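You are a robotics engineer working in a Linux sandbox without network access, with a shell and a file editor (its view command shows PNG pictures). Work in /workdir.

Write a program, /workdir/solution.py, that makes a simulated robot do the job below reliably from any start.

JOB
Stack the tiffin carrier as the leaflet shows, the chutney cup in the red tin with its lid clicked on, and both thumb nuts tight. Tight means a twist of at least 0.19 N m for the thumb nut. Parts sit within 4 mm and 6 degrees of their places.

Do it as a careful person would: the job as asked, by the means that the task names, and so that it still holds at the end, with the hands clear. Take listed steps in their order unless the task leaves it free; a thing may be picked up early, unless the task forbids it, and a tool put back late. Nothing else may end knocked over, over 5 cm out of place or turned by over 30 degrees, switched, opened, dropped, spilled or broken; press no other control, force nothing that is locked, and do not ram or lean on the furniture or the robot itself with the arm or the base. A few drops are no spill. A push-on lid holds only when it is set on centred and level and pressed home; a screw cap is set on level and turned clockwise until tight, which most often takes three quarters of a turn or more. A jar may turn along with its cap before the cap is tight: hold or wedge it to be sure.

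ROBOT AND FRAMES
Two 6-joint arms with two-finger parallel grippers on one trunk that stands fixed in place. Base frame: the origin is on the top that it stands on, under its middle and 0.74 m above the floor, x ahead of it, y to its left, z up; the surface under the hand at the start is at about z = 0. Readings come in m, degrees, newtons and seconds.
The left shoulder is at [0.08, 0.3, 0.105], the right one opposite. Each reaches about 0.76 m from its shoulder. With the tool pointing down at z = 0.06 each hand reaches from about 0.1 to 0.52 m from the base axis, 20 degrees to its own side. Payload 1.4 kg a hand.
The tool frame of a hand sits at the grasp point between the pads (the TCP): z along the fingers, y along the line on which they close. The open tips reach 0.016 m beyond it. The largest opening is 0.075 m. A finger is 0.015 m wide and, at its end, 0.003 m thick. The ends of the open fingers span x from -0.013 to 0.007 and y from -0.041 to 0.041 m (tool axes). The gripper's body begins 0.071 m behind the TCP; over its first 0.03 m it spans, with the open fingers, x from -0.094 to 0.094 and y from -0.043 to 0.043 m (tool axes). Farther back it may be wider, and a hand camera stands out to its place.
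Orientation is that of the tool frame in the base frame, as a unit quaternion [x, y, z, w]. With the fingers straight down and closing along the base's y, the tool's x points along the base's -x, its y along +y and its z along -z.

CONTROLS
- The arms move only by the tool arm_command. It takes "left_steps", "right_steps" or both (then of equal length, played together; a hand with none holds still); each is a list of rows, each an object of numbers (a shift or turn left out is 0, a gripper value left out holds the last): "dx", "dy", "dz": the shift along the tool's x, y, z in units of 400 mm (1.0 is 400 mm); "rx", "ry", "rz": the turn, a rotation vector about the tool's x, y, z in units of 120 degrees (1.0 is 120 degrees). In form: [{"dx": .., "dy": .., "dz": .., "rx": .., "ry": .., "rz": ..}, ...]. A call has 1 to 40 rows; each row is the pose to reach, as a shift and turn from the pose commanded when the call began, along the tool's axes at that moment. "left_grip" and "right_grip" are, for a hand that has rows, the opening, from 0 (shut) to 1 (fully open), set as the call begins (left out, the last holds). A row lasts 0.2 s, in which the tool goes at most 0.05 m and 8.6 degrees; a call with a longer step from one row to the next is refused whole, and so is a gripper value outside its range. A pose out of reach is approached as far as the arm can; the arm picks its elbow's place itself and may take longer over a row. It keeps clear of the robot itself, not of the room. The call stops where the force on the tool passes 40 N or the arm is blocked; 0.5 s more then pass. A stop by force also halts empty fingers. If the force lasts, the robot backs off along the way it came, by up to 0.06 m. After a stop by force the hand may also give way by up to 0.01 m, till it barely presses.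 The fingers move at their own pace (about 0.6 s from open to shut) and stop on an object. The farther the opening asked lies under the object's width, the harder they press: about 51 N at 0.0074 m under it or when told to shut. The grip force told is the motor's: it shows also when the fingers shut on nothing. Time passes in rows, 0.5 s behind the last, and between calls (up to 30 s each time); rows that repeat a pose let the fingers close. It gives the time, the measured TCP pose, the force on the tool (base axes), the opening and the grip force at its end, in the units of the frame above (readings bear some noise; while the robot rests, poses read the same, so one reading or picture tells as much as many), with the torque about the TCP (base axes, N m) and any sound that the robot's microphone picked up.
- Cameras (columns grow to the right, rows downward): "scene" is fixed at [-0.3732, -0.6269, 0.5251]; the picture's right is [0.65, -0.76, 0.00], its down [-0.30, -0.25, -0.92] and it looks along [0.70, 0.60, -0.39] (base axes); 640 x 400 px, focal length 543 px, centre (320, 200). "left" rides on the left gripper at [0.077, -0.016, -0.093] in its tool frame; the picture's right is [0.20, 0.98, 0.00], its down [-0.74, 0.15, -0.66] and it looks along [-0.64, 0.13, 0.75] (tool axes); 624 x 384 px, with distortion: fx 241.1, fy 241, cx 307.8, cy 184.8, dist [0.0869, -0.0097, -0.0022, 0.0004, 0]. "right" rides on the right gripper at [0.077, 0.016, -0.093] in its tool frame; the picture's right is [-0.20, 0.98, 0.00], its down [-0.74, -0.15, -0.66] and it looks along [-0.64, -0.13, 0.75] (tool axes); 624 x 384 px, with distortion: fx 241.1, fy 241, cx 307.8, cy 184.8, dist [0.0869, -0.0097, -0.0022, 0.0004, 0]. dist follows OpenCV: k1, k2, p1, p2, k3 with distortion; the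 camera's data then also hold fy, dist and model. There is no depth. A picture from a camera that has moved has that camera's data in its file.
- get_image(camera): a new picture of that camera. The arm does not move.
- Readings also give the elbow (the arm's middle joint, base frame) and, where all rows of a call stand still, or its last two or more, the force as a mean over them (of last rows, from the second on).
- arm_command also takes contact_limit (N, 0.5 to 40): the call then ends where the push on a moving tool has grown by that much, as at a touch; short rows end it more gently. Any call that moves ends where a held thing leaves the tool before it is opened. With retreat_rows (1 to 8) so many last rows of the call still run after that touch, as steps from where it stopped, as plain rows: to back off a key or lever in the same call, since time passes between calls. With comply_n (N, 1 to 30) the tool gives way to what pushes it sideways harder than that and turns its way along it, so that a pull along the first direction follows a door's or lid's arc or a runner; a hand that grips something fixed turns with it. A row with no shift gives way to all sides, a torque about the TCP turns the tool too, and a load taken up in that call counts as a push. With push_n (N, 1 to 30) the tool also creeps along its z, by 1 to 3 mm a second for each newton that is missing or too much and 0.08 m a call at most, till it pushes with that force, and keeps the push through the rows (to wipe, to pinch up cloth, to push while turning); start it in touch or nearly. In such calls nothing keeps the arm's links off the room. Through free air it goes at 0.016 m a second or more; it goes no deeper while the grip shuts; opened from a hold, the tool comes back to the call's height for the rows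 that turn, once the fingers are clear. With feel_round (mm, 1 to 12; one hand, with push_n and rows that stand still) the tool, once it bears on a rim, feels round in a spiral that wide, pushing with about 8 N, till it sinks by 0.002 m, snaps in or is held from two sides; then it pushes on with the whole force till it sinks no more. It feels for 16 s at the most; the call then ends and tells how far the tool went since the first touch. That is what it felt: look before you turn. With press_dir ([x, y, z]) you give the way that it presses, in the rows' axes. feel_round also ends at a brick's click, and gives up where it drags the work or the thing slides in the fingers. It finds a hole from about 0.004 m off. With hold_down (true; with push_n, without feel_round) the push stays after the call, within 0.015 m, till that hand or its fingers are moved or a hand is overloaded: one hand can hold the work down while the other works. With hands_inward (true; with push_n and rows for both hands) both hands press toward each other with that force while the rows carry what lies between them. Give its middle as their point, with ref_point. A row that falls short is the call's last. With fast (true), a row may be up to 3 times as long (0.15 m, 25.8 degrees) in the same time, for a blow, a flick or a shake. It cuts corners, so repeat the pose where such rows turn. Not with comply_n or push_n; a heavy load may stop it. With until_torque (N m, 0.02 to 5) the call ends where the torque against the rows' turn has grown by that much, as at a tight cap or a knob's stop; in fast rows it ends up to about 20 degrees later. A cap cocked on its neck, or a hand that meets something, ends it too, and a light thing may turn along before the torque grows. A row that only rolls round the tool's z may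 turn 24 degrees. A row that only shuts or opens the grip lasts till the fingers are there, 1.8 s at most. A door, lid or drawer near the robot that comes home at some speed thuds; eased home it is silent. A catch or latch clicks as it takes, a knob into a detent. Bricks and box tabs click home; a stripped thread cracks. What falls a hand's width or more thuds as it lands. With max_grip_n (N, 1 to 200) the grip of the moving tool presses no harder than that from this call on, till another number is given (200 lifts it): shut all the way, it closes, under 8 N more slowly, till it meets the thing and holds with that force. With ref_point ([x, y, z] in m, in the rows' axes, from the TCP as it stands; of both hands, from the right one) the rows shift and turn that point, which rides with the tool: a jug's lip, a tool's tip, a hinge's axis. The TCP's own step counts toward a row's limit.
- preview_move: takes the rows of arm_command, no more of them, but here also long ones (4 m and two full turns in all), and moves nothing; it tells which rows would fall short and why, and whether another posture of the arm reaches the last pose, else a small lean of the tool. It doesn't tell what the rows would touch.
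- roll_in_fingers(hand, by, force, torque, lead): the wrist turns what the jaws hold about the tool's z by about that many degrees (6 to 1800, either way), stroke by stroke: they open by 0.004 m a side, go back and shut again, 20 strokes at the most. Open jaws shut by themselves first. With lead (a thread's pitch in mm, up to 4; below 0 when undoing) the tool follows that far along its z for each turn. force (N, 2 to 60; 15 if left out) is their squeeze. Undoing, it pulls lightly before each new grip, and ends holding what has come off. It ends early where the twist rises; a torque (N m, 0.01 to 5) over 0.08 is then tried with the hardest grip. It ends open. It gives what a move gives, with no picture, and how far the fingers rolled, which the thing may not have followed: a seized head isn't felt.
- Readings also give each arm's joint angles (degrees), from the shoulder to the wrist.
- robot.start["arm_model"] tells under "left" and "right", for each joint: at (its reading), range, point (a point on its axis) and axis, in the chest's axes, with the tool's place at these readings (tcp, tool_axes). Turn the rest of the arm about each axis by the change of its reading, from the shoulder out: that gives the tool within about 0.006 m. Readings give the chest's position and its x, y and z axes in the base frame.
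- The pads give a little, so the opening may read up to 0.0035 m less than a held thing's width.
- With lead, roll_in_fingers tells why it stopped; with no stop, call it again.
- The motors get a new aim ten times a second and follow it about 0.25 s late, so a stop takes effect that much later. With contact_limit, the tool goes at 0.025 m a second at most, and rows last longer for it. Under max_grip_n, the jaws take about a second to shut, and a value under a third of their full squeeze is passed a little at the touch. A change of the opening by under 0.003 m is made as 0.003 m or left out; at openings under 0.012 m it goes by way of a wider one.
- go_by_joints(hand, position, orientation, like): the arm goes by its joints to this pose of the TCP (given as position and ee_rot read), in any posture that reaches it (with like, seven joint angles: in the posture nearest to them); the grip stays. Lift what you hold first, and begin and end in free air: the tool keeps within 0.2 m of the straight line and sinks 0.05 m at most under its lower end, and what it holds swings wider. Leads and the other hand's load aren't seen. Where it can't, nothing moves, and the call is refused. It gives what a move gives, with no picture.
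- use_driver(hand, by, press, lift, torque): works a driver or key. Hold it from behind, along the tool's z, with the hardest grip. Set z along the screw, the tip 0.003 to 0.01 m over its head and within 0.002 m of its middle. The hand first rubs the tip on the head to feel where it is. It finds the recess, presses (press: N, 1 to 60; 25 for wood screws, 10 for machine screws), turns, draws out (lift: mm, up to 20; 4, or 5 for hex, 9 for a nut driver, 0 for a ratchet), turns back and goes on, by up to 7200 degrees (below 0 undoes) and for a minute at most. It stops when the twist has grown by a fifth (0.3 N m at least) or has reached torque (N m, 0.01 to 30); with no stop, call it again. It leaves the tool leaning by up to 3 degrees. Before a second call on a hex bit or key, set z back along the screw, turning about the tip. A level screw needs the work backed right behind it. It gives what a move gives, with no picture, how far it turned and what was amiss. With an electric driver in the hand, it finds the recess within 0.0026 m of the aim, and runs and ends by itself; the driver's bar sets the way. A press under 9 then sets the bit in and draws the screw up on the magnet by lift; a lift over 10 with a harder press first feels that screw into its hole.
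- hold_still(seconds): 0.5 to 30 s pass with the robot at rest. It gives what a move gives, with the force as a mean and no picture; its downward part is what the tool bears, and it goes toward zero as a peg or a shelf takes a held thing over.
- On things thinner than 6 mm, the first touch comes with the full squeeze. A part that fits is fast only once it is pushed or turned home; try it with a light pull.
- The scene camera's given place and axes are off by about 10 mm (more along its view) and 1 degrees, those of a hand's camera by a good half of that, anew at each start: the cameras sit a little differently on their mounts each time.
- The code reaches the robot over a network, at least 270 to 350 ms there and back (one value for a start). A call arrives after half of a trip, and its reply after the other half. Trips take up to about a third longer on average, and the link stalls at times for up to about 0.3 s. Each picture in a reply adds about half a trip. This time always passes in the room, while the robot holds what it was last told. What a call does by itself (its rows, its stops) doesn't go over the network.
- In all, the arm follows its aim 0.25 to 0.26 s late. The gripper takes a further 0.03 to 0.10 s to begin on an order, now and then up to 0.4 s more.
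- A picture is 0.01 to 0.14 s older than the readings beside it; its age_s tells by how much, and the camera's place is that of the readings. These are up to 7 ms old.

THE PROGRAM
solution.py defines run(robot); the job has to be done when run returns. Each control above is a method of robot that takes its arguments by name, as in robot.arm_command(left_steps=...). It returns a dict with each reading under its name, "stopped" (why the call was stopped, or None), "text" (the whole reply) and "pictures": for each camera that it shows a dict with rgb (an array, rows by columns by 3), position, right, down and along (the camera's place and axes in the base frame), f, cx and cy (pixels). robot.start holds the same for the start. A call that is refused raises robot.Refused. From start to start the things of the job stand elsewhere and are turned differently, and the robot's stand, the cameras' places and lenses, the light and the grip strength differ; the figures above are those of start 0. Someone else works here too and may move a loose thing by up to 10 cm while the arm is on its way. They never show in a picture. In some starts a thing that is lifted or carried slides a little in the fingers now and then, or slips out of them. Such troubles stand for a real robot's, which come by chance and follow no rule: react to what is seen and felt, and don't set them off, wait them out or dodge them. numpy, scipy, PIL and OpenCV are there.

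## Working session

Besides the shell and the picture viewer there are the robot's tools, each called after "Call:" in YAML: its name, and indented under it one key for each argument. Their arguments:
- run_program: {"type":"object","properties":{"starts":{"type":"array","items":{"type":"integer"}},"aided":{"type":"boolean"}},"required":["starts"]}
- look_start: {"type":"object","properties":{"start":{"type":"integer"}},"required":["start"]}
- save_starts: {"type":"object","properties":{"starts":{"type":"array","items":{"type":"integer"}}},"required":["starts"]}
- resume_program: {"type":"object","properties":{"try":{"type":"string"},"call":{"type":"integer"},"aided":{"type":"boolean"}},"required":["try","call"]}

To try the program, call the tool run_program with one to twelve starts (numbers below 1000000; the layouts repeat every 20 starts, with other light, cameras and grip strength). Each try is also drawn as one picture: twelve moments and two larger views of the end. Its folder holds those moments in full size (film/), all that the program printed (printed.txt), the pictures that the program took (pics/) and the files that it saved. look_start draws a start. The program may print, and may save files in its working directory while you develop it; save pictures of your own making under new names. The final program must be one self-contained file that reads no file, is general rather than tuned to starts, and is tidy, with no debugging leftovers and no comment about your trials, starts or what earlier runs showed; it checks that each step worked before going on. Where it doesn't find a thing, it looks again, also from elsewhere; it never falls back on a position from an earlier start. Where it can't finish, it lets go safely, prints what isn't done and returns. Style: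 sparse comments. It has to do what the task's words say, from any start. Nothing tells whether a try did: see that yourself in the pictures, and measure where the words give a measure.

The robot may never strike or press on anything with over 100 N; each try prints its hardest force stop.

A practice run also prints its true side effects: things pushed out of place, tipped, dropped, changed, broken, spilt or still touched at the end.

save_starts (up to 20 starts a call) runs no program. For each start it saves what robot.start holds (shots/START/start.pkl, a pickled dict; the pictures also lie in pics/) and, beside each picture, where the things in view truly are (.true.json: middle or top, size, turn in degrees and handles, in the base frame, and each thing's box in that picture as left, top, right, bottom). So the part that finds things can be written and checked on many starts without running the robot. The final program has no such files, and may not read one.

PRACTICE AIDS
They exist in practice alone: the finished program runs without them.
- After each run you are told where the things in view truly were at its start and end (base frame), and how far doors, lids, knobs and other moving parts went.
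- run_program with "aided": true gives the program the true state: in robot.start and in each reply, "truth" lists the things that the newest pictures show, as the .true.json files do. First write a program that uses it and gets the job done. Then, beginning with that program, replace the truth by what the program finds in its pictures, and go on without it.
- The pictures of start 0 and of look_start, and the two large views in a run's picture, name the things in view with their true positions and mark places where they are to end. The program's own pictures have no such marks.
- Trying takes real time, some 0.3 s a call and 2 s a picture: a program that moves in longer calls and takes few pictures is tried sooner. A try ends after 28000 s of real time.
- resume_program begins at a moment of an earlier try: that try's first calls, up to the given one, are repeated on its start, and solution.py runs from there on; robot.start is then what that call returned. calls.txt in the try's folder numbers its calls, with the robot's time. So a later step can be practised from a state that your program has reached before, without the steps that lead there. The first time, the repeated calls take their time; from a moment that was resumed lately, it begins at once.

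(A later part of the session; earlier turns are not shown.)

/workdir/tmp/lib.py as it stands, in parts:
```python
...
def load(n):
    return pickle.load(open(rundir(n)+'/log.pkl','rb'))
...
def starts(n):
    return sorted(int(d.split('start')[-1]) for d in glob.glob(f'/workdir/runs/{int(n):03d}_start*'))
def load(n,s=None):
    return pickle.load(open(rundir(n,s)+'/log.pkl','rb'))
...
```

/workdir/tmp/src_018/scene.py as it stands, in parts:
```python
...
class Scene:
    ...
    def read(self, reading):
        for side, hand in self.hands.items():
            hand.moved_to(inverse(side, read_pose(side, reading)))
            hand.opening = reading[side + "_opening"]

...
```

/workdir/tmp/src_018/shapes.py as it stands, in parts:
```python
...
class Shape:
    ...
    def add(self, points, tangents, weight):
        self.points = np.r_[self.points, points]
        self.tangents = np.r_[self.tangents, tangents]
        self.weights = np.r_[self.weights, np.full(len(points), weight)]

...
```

```bash
cd /workdir && cat src/dev.py src/x4.py; cat tmp/fake.py tmp/fakeres.py tmp/n1.py tmp/n2.py
```

```text
import pickle, traceback, sys
np.set_printoptions(precision=1,suppress=True,linewidth=220)
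class Logger:
    def __init__(s,robot):
        s._r=robot;s.start=robot.start;s.Refused=robot.Refused;s.log=[('start',{},robot.start,None)];s.note=None;s.truth=[];s.time=0
    def __getattr__(s,n):
        f=getattr(s._r,n)
        def call(**k):
            r=f(**k)
            r2=dict(r);s.time=r.get('time_s',s.time)
            if r.get('truth'):s.truth=r['truth']
            for l in r['text'].split('\n'):
                if 'sound' in l or 'heard' in l or 'click' in l or 'thud' in l: say('TEXT',l)
            if r.get('pictures'):
                r2['pictures']={c:dict(p,rgb=cv2.imencode('.png',p['rgb'])[1]) for c,p in r['pictures'].items()}
            s.log.append((n,k,r2,s.note));s.note=None
            return r
        return call
    def save(s):
        pickle.dump(s.log,open('log.pkl','wb'));pickle.dump(DOTS,open('dots.pkl','wb'));pickle.dump(FITS,open('fits.pkl','wb'));open('trace.txt','w').write('\n'.join(TRACE))
TN={'tiffin frame':'frame','tiffin handle':'handle','chutney cup lid':'cup lid'}
TRACE=[];DOTS={};FITS=[]
def say(*a):
    TRACE.append(f'{len(LG.log)-1:4d} {LG.time:6.1f} '+' '.join(map(str,a)))
def tru(thing):
    c=[t for t in LG.truth if TN.get(t['name'],t['name'].replace('tiffin tin','tin'))==thing.name or(t['name']=='thumb nut' and 'nut' in thing.name)]
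    if not c:return None
    t=min(c,key=lambda t:norm(thing.pose()[:3,3]-t['centre']))
    return [round(1000*x) for x in (*t['centre'][:2],*t['foot_top_z'])]+[round(t['yaw']),t['tilt']]
def six(T):return untwist(T)*np.r_[[1000]*3,[57.3]*3]
def est(t):T=t.pose();return np.r_[T[:3,3]*1000,yaw_of(T),tilt_of(T)]
def debug(kind,*a):
    if kind in('track','fingers'):
        p,t,m=a[:3]
        if m.amount>8:
            DOTS.setdefault(len(LG.log)-1,[]).append((t.name if t else 'fingers',p.project(apply(m.pose(),m.points)).astype(np.float16),m.quality,m.amount,m.surprise))
            FITS.append(dict(call=len(LG.log)-1,side=p.side,name=t.name if t else 'fingers',start=m.start,cov=inv(m.prior),C=m.pose(),q=m.quality,n=m.amount,camera=getattr(p,'camera',None),openings={k:h.opening for k,h in JOB.scene.hands.items()},others=[(next((x.name for x in JOB.scene.things if x.shape is sh),None) or next(k for k in SIDES if p.shapes[k] is sh),D) for sh,D in m.others]))
            if m.quality<.45 or m.surprise>30:say('  miss',p.side,t.name if t else 'fingers',f'n={m.amount:.0f} q={m.quality:.2f} s={m.surprise:.0f}')
    elif kind=='find':pass
    elif kind=='step':snapshot(a[0].thing.name)
    elif kind=='play':
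        arm,q,slack=a;e=arm.q-q;say('  play',arm.side[0],np.round(q),'err',np.array2string(e,precision=2),'s',slack.astype(int),'mm',(forward(arm.side,arm.q)-forward(arm.side,q))[:3,3]*1000,'bias',np.array2string(arm.bias,precision=2))
    elif kind=='vantage':say('vantage',a[0].side,f'doubt {a[2]:.2f}',a[3].astype(int),a[4]*1000)
    elif kind in('grasp','gripped','lifted'):
        arm,t,g=a;say(kind,arm.side,t.name,'off',six(inv(g)@inv(t.pose())@arm.pose()),f'lean {180-tilt_of(g):.0f} open {arm.hand.opening*1000:.1f}',est(t),tru(t))
    elif kind=='inspect':
        arm,s=a;C,G=s.thing.seen_from(s.base);sd=np.sqrt(np.diag(G@s.thing.tracker.cov@G.T))*np.r_[[1000]*3,[57.3]*3]
        say('inspect',s.thing.name,'rel',six(inv(s.place(0))@s.thing.pose()),'sd',sd,'keys',np.ravel(s.offsets())*1000,'| est',est(s.thing),tru(s.thing),'| base',est(s.base),tru(s.base))
    else:say(kind,*a)
def run(robot):
    global LG
    LG=Logger(robot)
    try: main(LG)
    except Exception: traceback.print_exc(file=sys.stdout,limit=-4);say(traceback.format_exc())
    finally: LG.save()
def snapshot(tag):
    sc=JOB.scene;N=sc.tracker.nodes
    d=dict(cov=sc.tracker.cov,limits=sc.limits,nodes=[{k:(('node',N.index(v)) if isinstance(v,Node) else v) for k,v in vars(n).items() if k in('parent','local','q','first','errors','found','misses','votes','ruled_out','spin')} for n in N],
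        hands={s:dict(mount=h.mount,opening=h.opening,finger_fits=h.finger_fits) for s,h in sc.hands.items()},arms=[dict(aim=a.aim,bias=a.bias) for a in JOB.arms],lens={s:vars(h.lens) for s,h in sc.hands.items()})
    pickle.dump(d,open(f'snap_{len(LG.log)-1+OFFSET}.pkl','wb'));say('SNAP',tag,len(LG.log)-1+OFFSET)
OFFSET=0
def resume(robot,folder,call):
    global JOB,OFFSET
    OFFSET=call;d=pickle.load(open(f'/workdir/runs/{folder}/snap_{call}.pkl','rb'))
    first=folder
    st=pickle.load(open('/workdir/shots/%d/start.pkl'%(int(folder.split('start')[1])%20),'rb'));robot.start=st
    JOB=Job(robot);sc=JOB.scene;N=sc.tracker.nodes;sc.tracker.cov=d['cov'];sc.limits=d['limits']
    for n,v in zip(N,d['nodes']):
        for k,x in v.items():setattr(n,k,N[x[1]] if isinstance(x,tuple) and x and x[0]=='node' else x)
        if isinstance(n,Linkage):n.correct(0)
    for s,h in sc.hands.items():vars(h).update(d['hands'][s]);vars(h.lens).update(d['lens'][s])
    for a,v in zip(JOB.arms,d['arms']):vars(a).update(v)
    return JOB
def main(robot):
    global JOB
    JOB=Job(robot);JOB.run()

def steady(job,arm,step,avoid):
    sc=job.scene;lean,tilt=(a.ravel() for a in np.meshgrid(np.arange(-80,81,10.),np.arange(-80,81,10.)))
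    styles=shift(0,0,.034)@turn('x',tilt)@leaning(lean)@shift(.002,0,-.008)
    poses=(sc.handle.pose()@turn('z',np.array([0,180.])[:,None])@styles).reshape(-1,4,4)
    cost=strain(arm,poses,0.0,.032,[sc.handle])+strain(arm,poses@shift(0,0,-.04),0.,.032,[sc.handle]);ok=np.flatnonzero(np.isfinite(cost))
    room=apart(arm.balls(arm.hand.joints_for(poses[ok]),.032),avoid).min(1)
    k=(cost[ok]+((.04-room).clip(0)/.01)**2).argmin();say('note steady',len(ok),cost[ok][k],room[k],lean[ok[k]%len(lean)],tilt[ok[k]%len(lean)])
    grasp=inv(sc.handle.pose())@poses[ok[k]]
    arm.travel(arm.joints_for(poses[ok[k]]@shift(0,0,-.04)),.032);job.look(arm)
    arm.slide(sc.handle.pose()@grasp@shift(0,0,-.015),.04);job.look(arm)
    arm.slide(sc.handle.pose()@grasp,.03);arm.nudge(sc.handle.pose()@grasp,.001)
    say('note steady open',arm.grip(0,20))
def main(robot):
    job=resume(robot,FOLDER,CALL);sc=job.scene;S=job.steps();step=S[8]
    for a in job.arms:a.bias*=0
    step.hold.awkward=np.abs(LEANS-35)*4;step.hold.force=30
    for nut in sc.nuts:
        step.thing=nut;sc.focus=[nut,sc.frame]
        try:
            arm=job.pick(step)
            _,style,spins=job.sweep(arm,step,inv(nut.local)[None]);say('note sweep',spins[0],spins[-1])
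            step.spins=lambda:spins[1:2]
            job.bring(arm,step)
            break
        except Dropped:
            say('note dropped');nut.found=False;nut.reset(None,np.eye(4),FLOOR)
    poised=step.mouth+.005;known=job.post(arm,step,None)
    job.align(arm,step,step.top(),.003,3);job.align(arm,step,poised,.0015,2)
    known=job.post(arm,step,known);job.inspect(arm,step);job.align(arm,step,poised,.0008,3)
    arm.slide(raised(arm.pose(),step.mouth-.006-step.offsets()[1].mean()),.008);nut.loosen(spread_of(.5,1,1,0));job.inspect(arm,step)
    h=step.offsets()[1][0];near=[nut,sc.handle,sc.lid,sc.tins[3]]
    def wr():r=arm.reading;return np.array(r[arm.side+'_contact_force']),np.array2string(np.array(r[arm.side+'_torque']),precision=2),r[arm.side+'_opening'],r[arm.side+'_grip_force'],r.get('heard','')
    def state(tag,*a):
        sc.frame.loosen(spread_of(1,0,0,1));nut.loosen(spread_of(0,.2,0,0));arm.look(near)
        say('note',tag,*a,f'h {step.offsets()[1][0]*1000:.1f}',tru(nut),tru(sc.frame))
    job.stroke(arm,step,inv(nut.local),spins[-1],None,(0,0,-.002),5)
    nut.attach(sc.frame);sc.tracker.assume(nut,sc.frame,shift(step.x,0,h)@turn('z',yaw_of(nut.local)),spread_of(.2,5,.5,50))
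    arm.grip(.038);home=sc.frame.pose()[:3,3]
    _,style,spins=job.sweep(arm,step,by_sides(NUT_RADIUS,.0035,.006,15).poses[0]);say('note sweep',spins[0],spins[-1],180-tilt_of(style))
    arm.slide(step.place(h,spins[-1])@style,.05,0);stops=0
    for i in range(45):
        spins=job.sweep(arm,step,style[None])[2]
        if h<step.seat+.0009:spins=spins[len(spins)//2-3:][:7]
        job.stroke(arm,step,style,spins[0],.038,rate=7,max_grip_n=200)
        state('back',i,spins[0]-spins[-1],f'off {gap(arm.pose(),step.place(max(h,step.seat),spins[0])@style)[0]*1000:.1f}');h=step.offsets()[1][0]
        rel=tru(nut)[4]-tru(sc.frame)[4]
        if i and abs(wrap(rel-last))<8 and h<step.seat+.0012:break
        last=rel;pull=np.clip(.15*(home-sc.frame.pose()[:3,3]),-.0015,.0015)*(1,1,0)
        try:
            if i in(3,5,7):arm.grip(0,{3:2,5:4,7:7}[i]);job.stroke(arm,step,style,spins[-1],None,pull,7)
            else:job.stroke(arm,step,style,spins[-1],.0237,pull,7,**(dict(until_torque=.1) if h<step.seat+.0015 else{}))
            say('note   turned',*wr())
        except Stopped as e:say('note   stop',e,*wr())
    spins=job.sweep(arm,step,style[None])[2]
    snapshot('seated')
    def probe(force,n):
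        spins=job.sweep(arm,step,style[None])[2];mid=spins[len(spins)//2]+15
        arm.grip(.038);arm.slide(step.place(step.seat,mid)@style,.06);state('before',force);arm.nudge(step.place(step.seat,mid)@style,.001)
        arm.grip(0,force);P=step.place(step.seat,mid);q0=arm.q
        for k in range(1,n+1):
            arm.play(arm.joints_for(P@turn('z',-4.*k+np.array([2,0,0,0.]))@style));w=wr()
            got=yaw_of(inv(P)@arm.pose()@inv(style))
            if k%2==0:robot.get_image(camera=arm.side)
            say('note   probe',force,-4*k,f'{got:.1f}',*w,*((tru(nut)[4],tru(sc.frame)) if k%2==0 else()))
            if abs(arm.reading[arm.side+'_torque'][2])>LIMIT[0]:break
        arm.grip(.038);sc.frame.loosen(spread_of(5,0,0,5));state('after',force)
        return mid
    LIMIT=[.7];probe(6,4);mid=probe(15,4)
    arm.slide(step.place(step.seat,mid)@style,.06)
    steady(job,arm.other,step,arm.balls(arm.joints_for(step.place(step.seat,mid-np.array([0,15,30.]))@style),.038).reshape(-1,4))
    LIMIT=[1.5]
    for f in(6,15,25,50):probe(f,6)
FOLDER,CALL='014_start5',424
# fake.py layouts... : control flow and planning with an ideal arm and no pictures
exec(open('tmp/lib.py').read());use('kin','shapes','things','picture','track','scene','arm','plan','job','dev')
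import os,json
LAY=pickle.load(open('tmp/layouts.pkl','rb'))
class Fake:
    Refused=KeyError
    def __init__(s,start):s.start=start;s.r={k:v for k,v in start.items() if k!='pictures'};s.aim={h:read_pose(h,start) for h in SIDES};s.r.update(text='',stopped=None);s.t=0
    def arm_command(s,**k):
        for h in SIDES:
            if h+'_steps' in k:
                rows=k[h+'_steps'];assert 1<=len(rows)<=40;s.t+=.2*len(rows)+.8;q=inverse(h,read_pose(h,s.r))
                for row in rows:
                    T=s.aim[h]@twist(np.array([row.get(c,0) for c in('dx','dy','dz','rx','ry','rz')])*np.repeat([.4,rad(120)],3));a=inverse(h,T);assert np.isfinite(a).all()
                    q=np.clip(q,a-LAG,a+LAG)
                s.aim[h]=T;T=forward(h,q);s.r[h+'_position']=T[:3,3];s.r[h+'_ee_rot']=Rotation.from_matrix(T[:3,:3]).as_quat()
                if h+'_grip' in k:
                    o=k[h+'_grip']*.075;s.r[h+'_opening']=o if o or 'max_grip_n' not in k else WID[0]
        return dict(s.r,time_s=s.t,text='click')
WID=[.003]
def look(arm):
    LG._r.t+=.4;return list(arm.scene.things)
Arm.look=look
for l in eval('['+sys.argv[1]+']'):
    TRACE.clear();t0=time.time();LG=Logger(Fake(pickle.load(open(f'shots/{l}/start.pkl','rb'))));JOB=Job(LG);sc=JOB.scene;nuts=list(sc.nuts)
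    for t in (LAY[l].values() if isinstance(LAY[l],dict) else LAY[l]):
        n=TN.get(t['name'],t['name'].replace('tiffin tin','tin'));th=nuts.pop(0) if n=='thumb nut' else next((x for x in sc.things if x.name==n),None)
        if th:th.local=standing(*t['centre'][:2],th.floor,t['yaw']);th.found=True
    for a in JOB.arms:a.play(line(a.q,a.rest,.03))
    sc.fence();JOB.survey=lambda:None
    def snapshot(tag):WID[0]=next(s.hold.width for s in JOB.steps() if s.thing.name==tag)
    try:JOB.run()
    except Exception:print('  !',repr(sys.exception()),[f'{f.name}:{f.lineno}' for f in traceback.extract_tb(sys.exception().__traceback__)[2:]])
    print(l,f'sim {LG._r.t:.0f}s cpu {time.time()-t0:.0f}s',[x.split(None,2)[2][:70] for x in TRACE if 'setback' in x or 'way' in x or 'seated False' in x],' '.join(x.split('[')[1][:-1].replace('np.float64','').replace('(','').replace(')','').replace(', ','/') for x in TRACE if 'choose' in x),'| doubt',' '.join(x.split('doubt ')[1][:4] for x in TRACE if 'vantage' in x))
    open(f'tmp/fake_{l}.txt','w').write('\n'.join(TRACE))
# fakeres.py xfile : dry run of a resume experiment with the ideal arm
src=open('tmp/fake.py').read();exec(src[:src.index("for l in eval")]);use(sys.argv[1])
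Arm.look=lambda arm,things=None:list(arm.scene.things)
def snapshot(tag):pass
def tru(t):return [0]*6
Fake.get_image=lambda s,**k:dict(text='')
n=int(FOLDER[:3]);st=int(FOLDER.split('start')[1]);L=load(n,st);r=[x[2] for x in L if 'left_position' in x[2]][-1]
F=Fake(r);d=pickle.load(open(f'runs/{FOLDER}/snap_{CALL}.pkl','rb'));F.aim={h:a['aim'] for h,a in zip(SIDES,d['arms'])};WID[0]=.0255
LG=Logger(F)
try:main(LG)
except Exception:traceback.print_exc(limit=-5)
print('\n'.join(x[:150] for x in TRACE if 'sweep' in x or 'steady' in x or 'setback' in x));print(F.t)
src=open('tmp/fake.py').read();exec(src[:src.index("for l in eval")])
def built(l):
    global JOB,LG
    LG=Logger(Fake(pickle.load(open(f'shots/{l}/start.pkl','rb'))));JOB=Job(LG);sc=JOB.scene;nuts=list(sc.nuts)
    for t in (LAY[l].values() if isinstance(LAY[l],dict) else LAY[l]):
        n=TN.get(t['name'],t['name'].replace('tiffin tin','tin'));th=nuts.pop(0) if n=='thumb nut' else next((x for x in sc.things if x.name==n),None)
        if th:th.local=standing(*t['centre'][:2],th.floor,t['yaw']);th.found=True
    sc.fence();S=JOB.steps()
    for s in S:s.thing.reset(s.base,shift(s.x,0,s.seat),FLOOR)
    return JOB,sc,S
if __name__=='__main__':
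  for l in eval('['+sys.argv[1]+']'):
    job,sc,S=built(l);out=[];t0=time.time()
    lean,tilt=(a.ravel() for a in np.meshgrid(np.arange(-80,81,10.),np.arange(-90,91,10.)))
    styles=shift(0,0,.034)@turn('x',tilt)@leaning(lean)@shift(.002,0,-.008)
    poses=(sc.handle.pose()@turn('z',np.array([0,180.])[:,None])@styles).reshape(-1,4,4)
    H={}
    for a in job.arms:
        cost=strain(a,poses,0.0,.032,[sc.handle])+strain(a,poses@shift(0,0,-.04),0.,.032,[sc.handle]);ok=np.flatnonzero(cost<3)
        H[a]=ok,a.balls(a.hand.joints_for(poses[ok]),.032) if len(ok) else []
    for step in S[8:]:
        o=[]
        for arm in job.arms:
            st=by_sides(NUT_RADIUS,.0035,.006,15).poses[0];spins=-np.arange(0,360,5.)
            P=step.place(step.seat,spins[:,None])@st;able=strain(arm,P,.007,.038,[step.thing])<3
            def best(able):
                A=np.tile(able,(2,1));runs=np.zeros(A.shape,int)
                for i in range(1,len(A)):runs[i]=(runs[i-1]+1)*A[i]
                w=np.minimum(runs,26)-np.abs(deg(st[:,0,2]))/8;e,b=np.unravel_index(w.argmax(),w.shape);return w.max(),max(runs[e,b]*5-5,0),LEANS[b]
            free=best(able);top=(-9,0,0),0
            if able.any():
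                B=arm.balls(arm.hand.joints_for(P[able]),.038)
                for k,hb in list(zip(*H[arm.other]))[::2]:
                    A=able.copy();A[able]=apart(B,hb).min(1)>BERTH+.005;top=max(top,(best(A),k))
            o.append(f'{arm.side[0]} {free[1]:3d}@{free[2]:.0f} held {top[0][1]:3d}@{top[0][2]:.0f} ({len(H[arm.other][0])})')
        out.append(' '.join(o))
    print(l,np.round(est(sc.frame)[[0,1,3]]),' | '.join(out),f'{time.time()-t0:.0f}s')
__name__='x';exec(open('tmp/n1.py').read())
for l in eval('['+sys.argv[1]+']'):
    job,sc,S=built(l);out=[];t0=time.time();st=by_sides(NUT_RADIUS,.0035,.006,15).poses[0][13:];LN=LEANS[13:];spins=-np.arange(0,360,10.)
    for steps in (S[8:],S[:7:-1]):
        A=[];B=[]
        for arm,step in zip(job.arms,steps):
            P=step.place(step.seat,spins[:,None])@st;able=strain(arm,P,.007,.038,[step.thing])<3;A.append(able);B.append(arm.balls(arm.hand.joints_for(P[able]),.038) if able.any() else [])
        if not(A[0].any() and A[1].any()):out.append('none');continue
        ok=np.zeros(A[0].shape+A[1].shape,bool)
        for (i,a),b in zip(np.argwhere(A[0]),B[0]):ok[i,a][A[1]]=apart(B[1],b).min(1)>BERTH+.005
        def grow(diag):
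            cur=ok;n=0;last=None
            while cur.any() and n<14:
                last=cur;n+=1
                cur=cur&np.roll(cur,(-1,-1),(0,2)) if diag else cur&np.roll(cur,-1,0)&np.roll(cur,-1,2)&np.roll(cur,(-1,-1),(0,2))
            if last is None:return '-'
            w=np.argwhere(last);i,a,j,b=w[(w[:,1]+w[:,3]).argmin()];return f'{n*10-10}@{LN[a]:.0f},{LN[b]:.0f}'
        out.append(f'all {grow(0)} sync {grow(1)}')
    print(l,np.round(est(sc.frame)[[0,1,3]]),' | '.join(out),f'{time.time()-t0:.1f}s')
```

```bash
cd /workdir && ls; ls tries 2>/dev/null | tail -30; cat tmp/sum.py tmp/tr.sh tmp/v.py tmp/zk.py tmp/ed.py
```

```text
build.sh
pics
runs
shots
solution.py
src
start0
tmp
# sum.py run [starts] : one line per step
import sys,glob,re
for d in sorted(glob.glob(f'runs/{int(sys.argv[1]):03d}_start*')):
    if len(sys.argv)>2 and d.split('start')[1] not in sys.argv[2].split(','):continue
    L=[l for l in open(d+'/trace.txt').read().split('\n') if re.match(r' *\d+ +[\d.]+ ',l)];print('==',d)
    idx=[i for i,l in enumerate(L) if ' SNAP ' in l]+[len(L)]
    for a,b in zip(idx,idx[1:]):
        S=L[a:b];c=lambda w:sum(w in l for l in S);t=lambda l:float(l.split()[1])
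        g=[l for l in S if ' grasp ' in l];ins=[l for l in S if ' inspect ' in l];f=lambda s:re.sub(r'\[ +','[',re.sub(' +',' ',s)).replace(' ]',']')
        extra=[f(l.split(None,2)[2])[:70] for l in S if any(w in l for w in(' setback ',' TEXT ',' refound ',' unseen ',' short ','seated False',' note '))]
        print(f"{L[a].split('SNAP ')[1]:22s}{t(S[-1])-t(S[0]):4.0f}s",g[-1].split()[3][0] if g else '-',f"insp{c(' inspect ')} van{c(' vantage ')} jump{c(' jump ')} miss{c(' miss ')}",'g',f(re.search(r'off (\[.*?\])',g[-1])[1]) if g else '',f(re.search(r'rel (\[.*?\])',ins[-1])[1]) if ins else '',*extra)
# tr.sh run start [grep pattern] [tail n] [width]
grep -E "${3:-.}" runs/$(printf %03d $1)_start$2/trace.txt | grep -v "^ *File\|^    [ a-zA-Z~^]" | sed 's/  */ /g; s/\[ /[/g; s/ \]/]/g' | tail -${4:-40} | cut -c1-${5:-240}
# v.py run start calls [scale] [cols] [nodots]
exec(open('tmp/lib.py').read())
n,s=int(sys.argv[1]),int(sys.argv[2]);calls=list(eval('['+sys.argv[3]+']'));sc=float(sys.argv[4]) if len(sys.argv)>4 else 1.5;cols=int(sys.argv[5]) if len(sys.argv)>5 else 2
L=load(n,s);D=pickle.load(open(rundir(n,s)+'/dots.pkl','rb'));ims=[]
for c in calls:
    for cam,p in (L[c][2].get('pictures') or {}).items():
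        im=big(cv2.imdecode(p['rgb'],1),sc,.75)
        if len(sys.argv)<7:
          for k,(name,uv,q,a,su) in enumerate(D.get(c,[])):
            ok=q>=.45 and su<30
            dots(im,uv.astype(float),(255,0,255) if ok else (255,60,0),sc,0.2)
            cv2.putText(im,f'{name[:9]} q{q:.2f} n{a:.0f} s{su:.0f}',(4,im.shape[0]-6-13*k),0,.42,(255,255,0),1,cv2.LINE_AA)
        cv2.putText(im,f'{c} {cam}',(4,14),0,.5,(0,255,255),1,cv2.LINE_AA);ims.append(im)
sheet(ims,cols)
# zk.py run start calls name [half_mm] [cols] [nodots]: crops round the rod tops (or the thing's key points) in each picture
exec(open('tmp/lib.py').read());use('kin','shapes','things','picture')
n,s=int(sys.argv[1]),int(sys.argv[2]);name=sys.argv[4];half=float(sys.argv[5])/1000 if len(sys.argv)>5 else .02;cols=int(sys.argv[6]) if len(sys.argv)>6 else 6
L=load(n,s);D=pickle.load(open(rundir(n,s)+'/dots.pkl','rb'));F=pickle.load(open(rundir(n,s)+'/fits.pkl','rb'));ims=[];S=300
keys={'frame':[(-ROD,0,ROD_TOP),(ROD,0,ROD_TOP)]}.get(name,[(0,0,.01)])
for c in eval('['+sys.argv[3]+']'):
    for cam,p in (L[c][2].get('pictures') or {}).items():
        rgb=cv2.imdecode(p['rgb'],1);lens=Lens(dict(p,rgb=rgb));f=[f for f in F if f['call']==c and name in f['name']]
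        for k in keys*bool(f):
            P=apply(f[-1]['C'],k)
            if not lens.shows(P,-20):continue
            u=lens.project(P);sc=S/2/(half*241/P[2]);M=np.array([[sc,0,S/2-u[0]*sc],[0,sc,S/2-u[1]*sc]])
            im=cv2.warpAffine((255*(rgb/255.)**.75).astype(np.uint8),M,(S,S),flags=cv2.INTER_CUBIC)
            if len(sys.argv)<8:
                for nm,uv,q,a,su in D.get(c,[]):dots(im,uv.astype(float)@M[:,:2].T+M[:,2],((255,0,255) if nm!='frame' else (0,255,255)) if q>=.45 and su<30 else (255,60,0),1,.3)
            cv2.putText(im,f'{c} {cam}',(4,14),0,.5,(255,255,0),1,cv2.LINE_AA);ims.append(im)
sheet(ims,cols)
def sub(f,old,new,count=1):
    p='/workdir/src/'+f+'.py';s=open(p).read();assert old in s,(f,old);open(p,'w').write(s.replace(old,new) if count==0 else s.replace(old,new,count))
def between(f,a,b,new):
    p='/workdir/src/'+f+'.py';s=open(p).read();i=s.index(a);j=s.index(b,i+1) if b else len(s);open(p,'w').write(s[:i]+new+s[j:])
```

```bash
cd /workdir && export OMP_NUM_THREADS=1; grep -h " short " runs/01[4-8]*/trace.txt | cut -c13-150 | sort | uniq -c | sort -rn | head; for s in 5 7; do echo == $s; grep -E -B1 "seated|pressed" runs/014_start$s/trace.txt | grep -E "inspect|pressed" | sed 's/  */ /g; s/\[ /[/g' | cut -c1-150; done; grep -h refound runs/0*/trace.txt | cut -c1-150 | head -20
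```

```text
      1 short right 0.006220082189560251 0.8639375597328751 time_s: 684.4
      1 short left 0.09624490413767846 21.81948593729631 time_s: 1038.4
      1 short left 0.02583309203198489 4.087102584237391 time_s: 1222.8
      1 short left 0.018906724553086205 2.2143439778745875 time_s: 1220.7
      1 short left 0.014084775513369858 76.50848868167307 time_s: 1348.4
      1 short left 0.009958841185731482 2.3362969836779564 time_s: 247.6
      1 short left 0.00937359531924058 37.7106500413008 time_s: 1328.7
      1 short left 0.008082158944274352 14.446062796715795 time_s: 1340.2
== 5
 75 224.7 inspect green tin rel [-1.7 2.5 7.5 -0. 0.6 -1.6] sd [0.7 1.7 0.8 0.6 0.8 1.3] keys [4.6 1.5 8.2 6.8] | est [294.1 -20.6 7.6 -10.8 0.9] [294
 120 328.2 inspect blue tin rel [2.5 -1.5 49.4 -2. -2.4 -0. ] sd [0.8 0.9 1.7 1.1 1.2 1. ] keys [1.1 1. 46.5 52.2] | est [297.3 -23.2 49.5 -9.4 2.7] [
 160 425.4 inspect yellow tin rel [-2.6 -0.7 88.4 -1.1 0.2 0.9] sd [0.7 1.1 1.2 1.3 1.1 1. ] keys [2.7 2.7 88.6 88.1] | est [298.2 -21.8 88.6 171. 1.2
 218 550.6 inspect red tin rel [-0.7 1.3 130.3 0. 0.1 0. ] sd [0.4 0.6 0.4 0.5 0.4 0.8] keys [1.4 1.4 130.3 130.2] | est [296.8 -23.9 130.4 169.9 0.6]
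 270 665.2 inspect chutney cup rel [-1. 0. 8. -0.3 0.9 -0.1] sd [0.4 0.4 0.4 0.9 0.8 2.1] keys [1. 8.] | est [294.9 -23.1 139.3 -32.6 1.8] [293, -22, 
 319 780.5 pressed 15 time_s: 780.5
 328 799.6 pressed 25 time_s: 799.6
 337 819.6 pressed 36 time_s: 819.6
 375 902.6 inspect tiffin lid rel [-0.9 -0.2 173.4 0.3 -0. 0. ] sd [0.3 0.4 0.4 0.5 0.4 0.4] keys [0.9 0.9 173.3 173.4] | est [297.1 -22.4 173.4 170.6
 424 1000.2 inspect handle rel [-1.5 0.9 196.1 1. 0.1 -0.3] sd [0.4 0.4 0.7 1. 0.5 0.4] keys [1.9 1.6 196.3 196. ] | est [298.5 -24.4 196.1 170.2 1.1]
== 7
 77 225.0 inspect green tin rel [-2.9 1.4 5.8 2.4 -1.3 -3.1] sd [1.5 2.3 2.1 2.1 2. 2.2] keys [5.1 5.3 4.3 7.2] | est [335.3 -124. 6. -32.2 2.1] [338,
 124 329.6 inspect blue tin rel [-6. 2.4 53.4 0.9 2.3 0.1] sd [1.5 1.3 2.1 2. 2. 1.3] keys [4.9 5.1 56. 50.8] | est [343.4 -130.4 53.5 149.7 2.1] [338
 175 446.6 inspect yellow tin rel [-0.6 -2.9 89.2 -0.3 0.1 0.1] sd [0.5 0.6 0.4 0.4 0.4 0.7] keys [2.8 2.7 89.3 89.1] | est [341.7 -123.4 89. 150.1 0.
 228 557.8 inspect red tin rel [1.7 0. 130.1 -0.6 0.6 0.6] sd [0.6 0.6 0.8 0.7 0.8 0.7] keys [2. 2.3 130.7 129.4] | est [341.2 -125.1 129.7 -29.8 1.3]
 281 677.6 inspect chutney cup rel [0.6 1.5 8.1 1.7 0.9 0.1] sd [0.5 0.4 0.4 1. 0.8 2.1] keys [1.6 8.1] | est [340.6 -124.2 138.2 59.6 2.6] [338, -125
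 327 787.4 pressed 15 time_s: 787.4
 336 806.4 pressed 25 time_s: 806.4
 345 825.1 pressed 36 time_s: 825.1
 389 921.3 inspect tiffin lid rel [-0.4 -0.8 172.4 0. -0.3 -0.1] sd [0.2 0.4 0.3 0.4 0.3 0.5] keys [0.8 1. 172.1 172.7] | est [341.1 -124.3 172.6 149.
 433 1009.5 inspect handle rel [1.6 -1.5 197.3 -0.7 0.2 0.7] sd [0.4 0.4 0.4 0.7 0.4 0.3] keys [2.8 1.7 197.5 197.1] | est [340.7 -123. 197.5 150.1 0.
 222  563.6 refound chutney cup [402. 150.   4.   0.   0.] [402, 150, 4, 28, -12, 0]
 126  338.4 refound yellow tin [ 254.  -412.     4.    77.5    0. ] [252, -411, 4, 52, 78, 0]
```

```bash
cd /workdir && cat tmp/lib.py; python - <<'E'
import pickle,numpy as np
L=pickle.load(open('tmp/layouts.pkl','rb'))
for l in range(20):
    T=list(L[l].values()) if isinstance(L[l],dict) else L[l]
    if l==0:print([t['name'] for t in T])
    R={'tin':.054,'frame':.057,'tiffin lid':.055,'handle':.03,'nut':.013,'cup':.024}
    job=[(t['centre'][0]+next(r for k,r in R.items() if k in t['name']),t['centre'][1]) for t in T if any(k in t['name'] for k in R) and ('tiffin' in t['name'] or 'thumb' in t['name'] or 'chutney' in t['name']) and 'leaf' not in t['name']]
    f=next(t for t in T if 'frame' in t['name']);fy=f['centre'][1]
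    oth=[(t['name'],np.round(t['centre'][:2],2).tolist()) for t in T if not('tiffin' in t['name'] or 'thumb' in t['name'] or 'chutney' in t['name']) or 'leaf' in t['name']]
    print(l,np.round(f['centre'][:2],2),'left0 %.2f left15 %.2f all %.2f'%(max(x for x,y in job if y>=fy)+.02,max(x for x,y in job if y>=fy-.15)+.02,max(x for x,y in job)+.06),'y %.2f %.2f'%(min(y for x,y in job),max(y for x,y in job)),oth)
E
```

```text
import pickle,cv2,numpy as np,glob,sys
np.set_printoptions(precision=4,suppress=True,linewidth=200)
def rundir(n):
    return glob.glob(f'/workdir/runs/{int(n):03d}_*')[0]
def load(n):
    return pickle.load(open(rundir(n)+'/log.pkl','rb'))
def pics(n):
    out=[];last=None
    for i,(name,k,r,note) in enumerate(load(n)):
        if 'left_position' in r:last=r
        for c,p in (r.get('pictures') or {}).items():
            p=dict(p)
            if p['rgb'].ndim<3:p['rgb']=cv2.imdecode(p['rgb'],1)
            p.update(cam=c,call=i,reading=last,truth=r.get('truth'),note=note);out.append(p)
    return out
def sheet(ims,cols,path='/workdir/tmp/a.png',scale=1):
    h=max(i.shape[0] for i in ims);w=max(i.shape[1] for i in ims)
    S=np.zeros((h*((len(ims)+cols-1)//cols),w*cols,3),np.uint8)
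    for k,i in enumerate(ims):S[k//cols*h:k//cols*h+i.shape[0],k%cols*w:k%cols*w+i.shape[1]]=i
    if scale!=1:S=cv2.resize(S,None,fx=scale,fy=scale,interpolation=cv2.INTER_CUBIC if scale>1 else cv2.INTER_AREA)
    cv2.imwrite(path,S[:,:,::-1])
def use(*names):
    for n in names: exec(compile(open(f'/workdir/src/{n}.py').read(),f'/workdir/src/{n}.py','exec'),globals())
def rundir(n,s=None):
    return sorted(glob.glob(f'/workdir/runs/{int(n):03d}_start'+('*' if s is None else str(s))))[0]
def starts(n):
    return sorted(int(d.split('start')[-1]) for d in glob.glob(f'/workdir/runs/{int(n):03d}_start*'))
def load(n,s=None):
    return pickle.load(open(rundir(n,s)+'/log.pkl','rb'))
def pics(n,s=None):
    out=[];last=None
    for i,(name,k,r,note) in enumerate(load(n,s)):
        if 'left_position' in r:last=r
        for c,p in (r.get('pictures') or {}).items():
            p=dict(p)
            if p['rgb'].ndim<3:p['rgb']=cv2.imdecode(p['rgb'],1)
            p.update(cam=c,call=i,reading=last,truth=r.get('truth'),note=note);out.append(p)
    return out
def stated(p):
    return pose(Rotation.from_matrix(np.c_[p['right'],p['down'],p['along']]).as_matrix(),p['position'])
def dots(im,uv,col,s=1,r=0):
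    for u in np.asarray(uv).reshape(-1,2):
        c=((u+.5)*s-.5)
        if np.abs(c).max()<1e4: cv2.circle(im,tuple((c*16).astype(int).tolist()),int(r*16)+6,col,-1,cv2.LINE_AA,4)
def big(rgb,s=2,gamma=.7):
    return cv2.resize((255*(rgb/255.)**gamma).astype(np.uint8),None,fx=s,fy=s,interpolation=cv2.INTER_CUBIC)
['tiffin frame', 'green tiffin tin', 'blue tiffin tin', 'yellow tiffin tin', 'red tiffin tin', 'chutney cup', 'tiffin lid', 'tiffin handle', 'chutney cup lid', 'thumb nut', 'thumb nut', 'small tiffin tray', 'large tiffin tray', 'tiffin leaflet']
0 [0.38 0.02] left0 0.52 left15 0.52 all 0.56 y -0.37 0.33 [('tiffin leaflet', [0.64, 0.31])]
1 [ 0.43 -0.07] left0 0.52 left15 0.52 all 0.56 y -0.47 0.22 [('tiffin leaflet', [0.64, 0.25]), ('roti cloth', [0.21, 0.63])]
2 [0.41 0.02] left0 0.52 left15 0.52 all 0.56 y -0.37 0.32 [('tiffin leaflet', [0.64, 0.29]), ('mould cap', [0.51, 0.08])]
3 [ 0.36 -0.09] left0 0.51 left15 0.51 all 0.56 y -0.49 0.21 [('tiffin leaflet', [0.64, 0.22]), ('roti cloth', [0.21, 0.63])]
4 [ 0.27 -0.07] left0 0.42 left15 0.42 all 0.46 y -0.47 0.22 [('tiffin leaflet', [0.54, 0.24])]
5 [ 0.29 -0.02] left0 0.49 left15 0.49 all 0.53 y -0.40 0.27 [('tiffin leaflet', [0.59, 0.26])]
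6 [0.31 0.01] left0 0.54 left15 0.54 all 0.58 y -0.38 0.32 [('tiffin leaflet', [0.64, 0.32])]
7 [ 0.32 -0.13] left0 0.49 left15 0.49 all 0.53 y -0.55 0.17 [('tiffin leaflet', [0.59, 0.12]), ('roti cloth', [0.16, 0.58])]
8 [ 0.39 -0.08] left0 0.52 left15 0.52 all 0.56 y -0.47 0.24 [('tiffin leaflet', [0.64, 0.2]), ('roti cloth', [0.21, 0.63])]
9 [0.29 0.02] left0 0.47 left15 0.47 all 0.51 y -0.37 0.32 [('tiffin leaflet', [0.6, 0.36]), ('kulfi mould', [0.49, 0.29]), ('mould tray', [0.55, 0.25])]
10 [ 0.4  -0.03] left0 0.52 left15 0.52 all 0.58 y -0.42 0.27 [('tiffin leaflet', [0.64, 0.33]), ('roti cloth', [0.21, 0.68])]
11 [ 0.28 -0.1 ] left0 0.47 left15 0.47 all 0.51 y -0.47 0.26 [('tiffin leaflet', [0.6, 0.2]), ('roti cloth', [0.16, 0.63])]
12 [ 0.32 -0.09] left0 0.52 left15 0.52 all 0.56 y -0.47 0.22 [('tiffin leaflet', [0.64, 0.2]), ('roti cloth', [0.21, 0.63])]
13 [0.35 0.02] left0 0.47 left15 0.47 all 0.53 y -0.38 0.32 [('tiffin leaflet', [0.59, 0.32])]
14 [ 0.42 -0.08] left0 0.53 left15 0.53 all 0.57 y -0.47 0.22 [('tiffin leaflet', [0.65, 0.27]), ('roti cloth', [0.21, 0.63])]
15 [ 0.36 -0.08] left0 0.52 left15 0.52 all 0.59 y -0.50 0.21 [('tiffin leaflet', [0.64, 0.23]), ('roti cloth', [0.21, 0.63]), ('lid knob', [0.54, -0.31])]
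16 [ 0.4  -0.18] left0 0.53 left15 0.53 all 0.57 y -0.57 0.16 [('tiffin leaflet', [0.65, 0.13]), ('roti cloth', [0.21, 0.53])]
17 [ 0.24 -0.19] left0 0.47 left15 0.47 all 0.51 y -0.57 0.12 [('tiffin leaflet', [0.59, 0.05]), ('roti cloth', [0.16, 0.53])]
18 [ 0.27 -0.13] left0 0.49 left15 0.49 all 0.53 y -0.53 0.17 [('tiffin leaflet', [0.59, 0.17]), ('roti cloth', [0.16, 0.58])]
19 [ 0.29 -0.12] left0 0.52 left15 0.52 all 0.57 y -0.53 0.17 [('tiffin leaflet', [0.64, 0.17]), ('roti cloth', [0.21, 0.58])]
```

```bash
cd /workdir && export OMP_NUM_THREADS=1; python - <<'E'
exec(open('tmp/lib.py').read())
seen=set()
for n in (14,15,16,17,18):
  for s in starts(n):
    for name,k,r,_ in load(n,s):
        if r.get('stopped') and r['stopped'][:40] not in seen:seen.add(r['stopped'][:40]);print(n,s,repr(r['stopped'][:260]))
        if r.get('heard') and r['heard'] not in seen:seen.add(r['heard']);print(n,s,'heard',repr(r['heard']))
print([k for k in r])
for s in (5,7):
    L=load(14,s)
    for i,(name,k,r,_) in enumerate(L):
        if r.get('heard'):print(s,i,r['heard'],[r[h+'_contact_force'] for h in('left','right')])
E
for s in 5 7; do grep -E "inspect cup lid|pressed|TEXT" runs/014_start$s/trace.txt | sed 's/  */ /g; s/\[ /[/g' | cut -c1-200 | tail -10; done
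```

```text
14 1 'stopped in row 7 (left hand): the held thing left the tool; the commanded pose is now the measured one'
14 3 'stopped in row 7 (right hand): the held thing left the tool; the commanded pose is now the measured one'
14 5 heard 'snap'
15 5 'stopped in row 10 (left hand): the held thing left the tool; the commanded pose is now the measured one'
15 5 heard 'thud'
18 5 'stopped in row 12 (left hand): the torque grew by the amount asked; the commanded pose is now the measured one'
18 5 'stopped in row 16 (left hand): the torque grew by the amount asked; the commanded pose is now the measured one'
18 5 'stopped in row 6 (left hand): the torque grew by the amount asked; the commanded pose is now the measured one'
['stopped', 'text', 'taken', 'truth', 'pictures']
5 328 snap [[-0.6, 1.0, 1.4], [0.5, -0.7, -0.1]]
7 336 snap [[1.3, 0.4, 0.8], [-1.0, -0.7, 2.3]]
 305 750.8 inspect cup lid rel [-0.7 -0.4 18.3 -0.8 0.6 -0. ] sd [0.3 0.4 0.3 0.7 0.8 2.3] keys [0.8 18.3] | est [294.6 -23.9 157.9 65. 1.1] [293, -23, 157, 168, -8, 1] | base [294.1 -22.9 139.6 -32.5
 308 754.4 inspect cup lid rel [0.5 0.2 18.2 -0.7 0. 0.1] sd [0.3 0.4 0.3 0.7 0.8 2.8] keys [0.5 18.2] | est [294.5 -22.7 157.8 65.1 0.9] [293, -22, 157, 168, -8, 1] | base [294. -23.1 139.6 -32.5 1.6
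 312 760.0 inspect cup lid rel [0.7 0.2 18.3 -1.1 0. 0.1] sd [0.3 0.4 0.4 0.9 1.1 3. ] keys [0.8 18.3] | est [294.8 -22.6 157.8 65.1 0.6] [293, -22, 158, 168, -8, 0] | base [294.2 -23.2 139.6 -32.6 1.
 319 780.5 pressed 15 time_s: 780.5
 322 782.3 inspect cup lid rel [0.8 0.4 18.2 -1.6 0.4 0.1] sd [0.3 0.4 0.4 0.8 0.9 2.9] keys [0.9 18.2] | est [294.8 -22.3 157.7 65.1 0.5] [293, -21, 158, 168, -8, 0] | base [294.3 -23.1 139.6 -32.4 1
 327 799.6 TEXT heard: snap
 328 799.6 pressed 25 time_s: 799.6
 331 801.5 inspect cup lid rel [0.6 0. 17.2 -1.6 0.3 0.2] sd [0.3 0.4 0.4 0.8 0.9 2.9] keys [0.6 17.2] | est [294.9 -22.7 156.7 65.1 0.4] [293, -22, 156, 166, -8, 0] | base [294.2 -23.1 139.6 -32.5 1.
 337 819.6 pressed 36 time_s: 819.6
 340 821.5 inspect cup lid rel [0.9 -0.1 17.1 -1.5 0.4 -0.1] sd [0.3 0.4 0.4 0.8 0.8 2.9] keys [0.9 17.1] | est [295.1 -22.4 156.6 65.1 0.5] [293, -21, 156, 166, -8, 0] | base [294.2 -23. 139.6 -32.4 
 313 757.5 inspect cup lid rel [1.8 0.2 21. 1.1 1.5 -0.2] sd [0.4 0.5 0.4 0.9 0.8 2.3] keys [1.8 21. ] | est [342.9 -124.1 159.4 29.8 3.4] [339, -124, 156, 172, -60, 5] | base [340.9 -125.1 138.5 59.9
 316 761.3 inspect cup lid rel [1.1 -0.2 19.5 1.1 1.2 -0.2] sd [0.5 0.5 0.4 0.9 0.8 2.8] keys [1.1 19.5] | est [342.3 -124.4 158. 29.8 3.2] [339, -125, 156, 171, -60, 3] | base [340.8 -124.7 138.5 60.
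 320 766.8 inspect cup lid rel [1. 0.2 18.7 -0.4 -0.9 0. ] sd [0.4 0.4 0.4 1.1 1. 3. ] keys [1. 18.7] | est [342.3 -124. 157.2 30.1 0.6] [339, -124, 158, 168, -60, 0] | base [341. -124.6 138.5 60.1 1.
 327 787.4 pressed 15 time_s: 787.4
 330 789.3 inspect cup lid rel [0.1 0.1 18.6 -0.4 -1.5 0. ] sd [0.4 0.3 0.4 1. 0.9 3. ] keys [0.1 18.6] | est [341.4 -124.5 157.1 29.8 0.5] [338, -125, 158, 168, -60, 0] | base [340.9 -124.5 138.6 59.
 335 806.4 TEXT heard: snap
 336 806.4 pressed 25 time_s: 806.4
 339 808.0 inspect cup lid rel [0.2 -0. 17.4 -0.5 -1.5 0. ] sd [0.4 0.3 0.4 1. 0.9 2.9] keys [0.2 17.4] | est [341.5 -124.5 155.9 29.8 0.5] [338, -125, 156, 166, -60, 0] | base [340.8 -124.6 138.6 59.
 345 825.1 pressed 36 time_s: 825.1
 348 827.0 inspect cup lid rel [-0.5 -0.1 17.2 -0.4 -1.6 0. ] sd [0.4 0.3 0.4 1. 0.9 2.9] keys [0.5 17.2] | est [340.9 -125. 155.8 29.8 0.6] [338, -125, 156, 166, -60, 0] | base [340.8 -124.6 138.6 59
```

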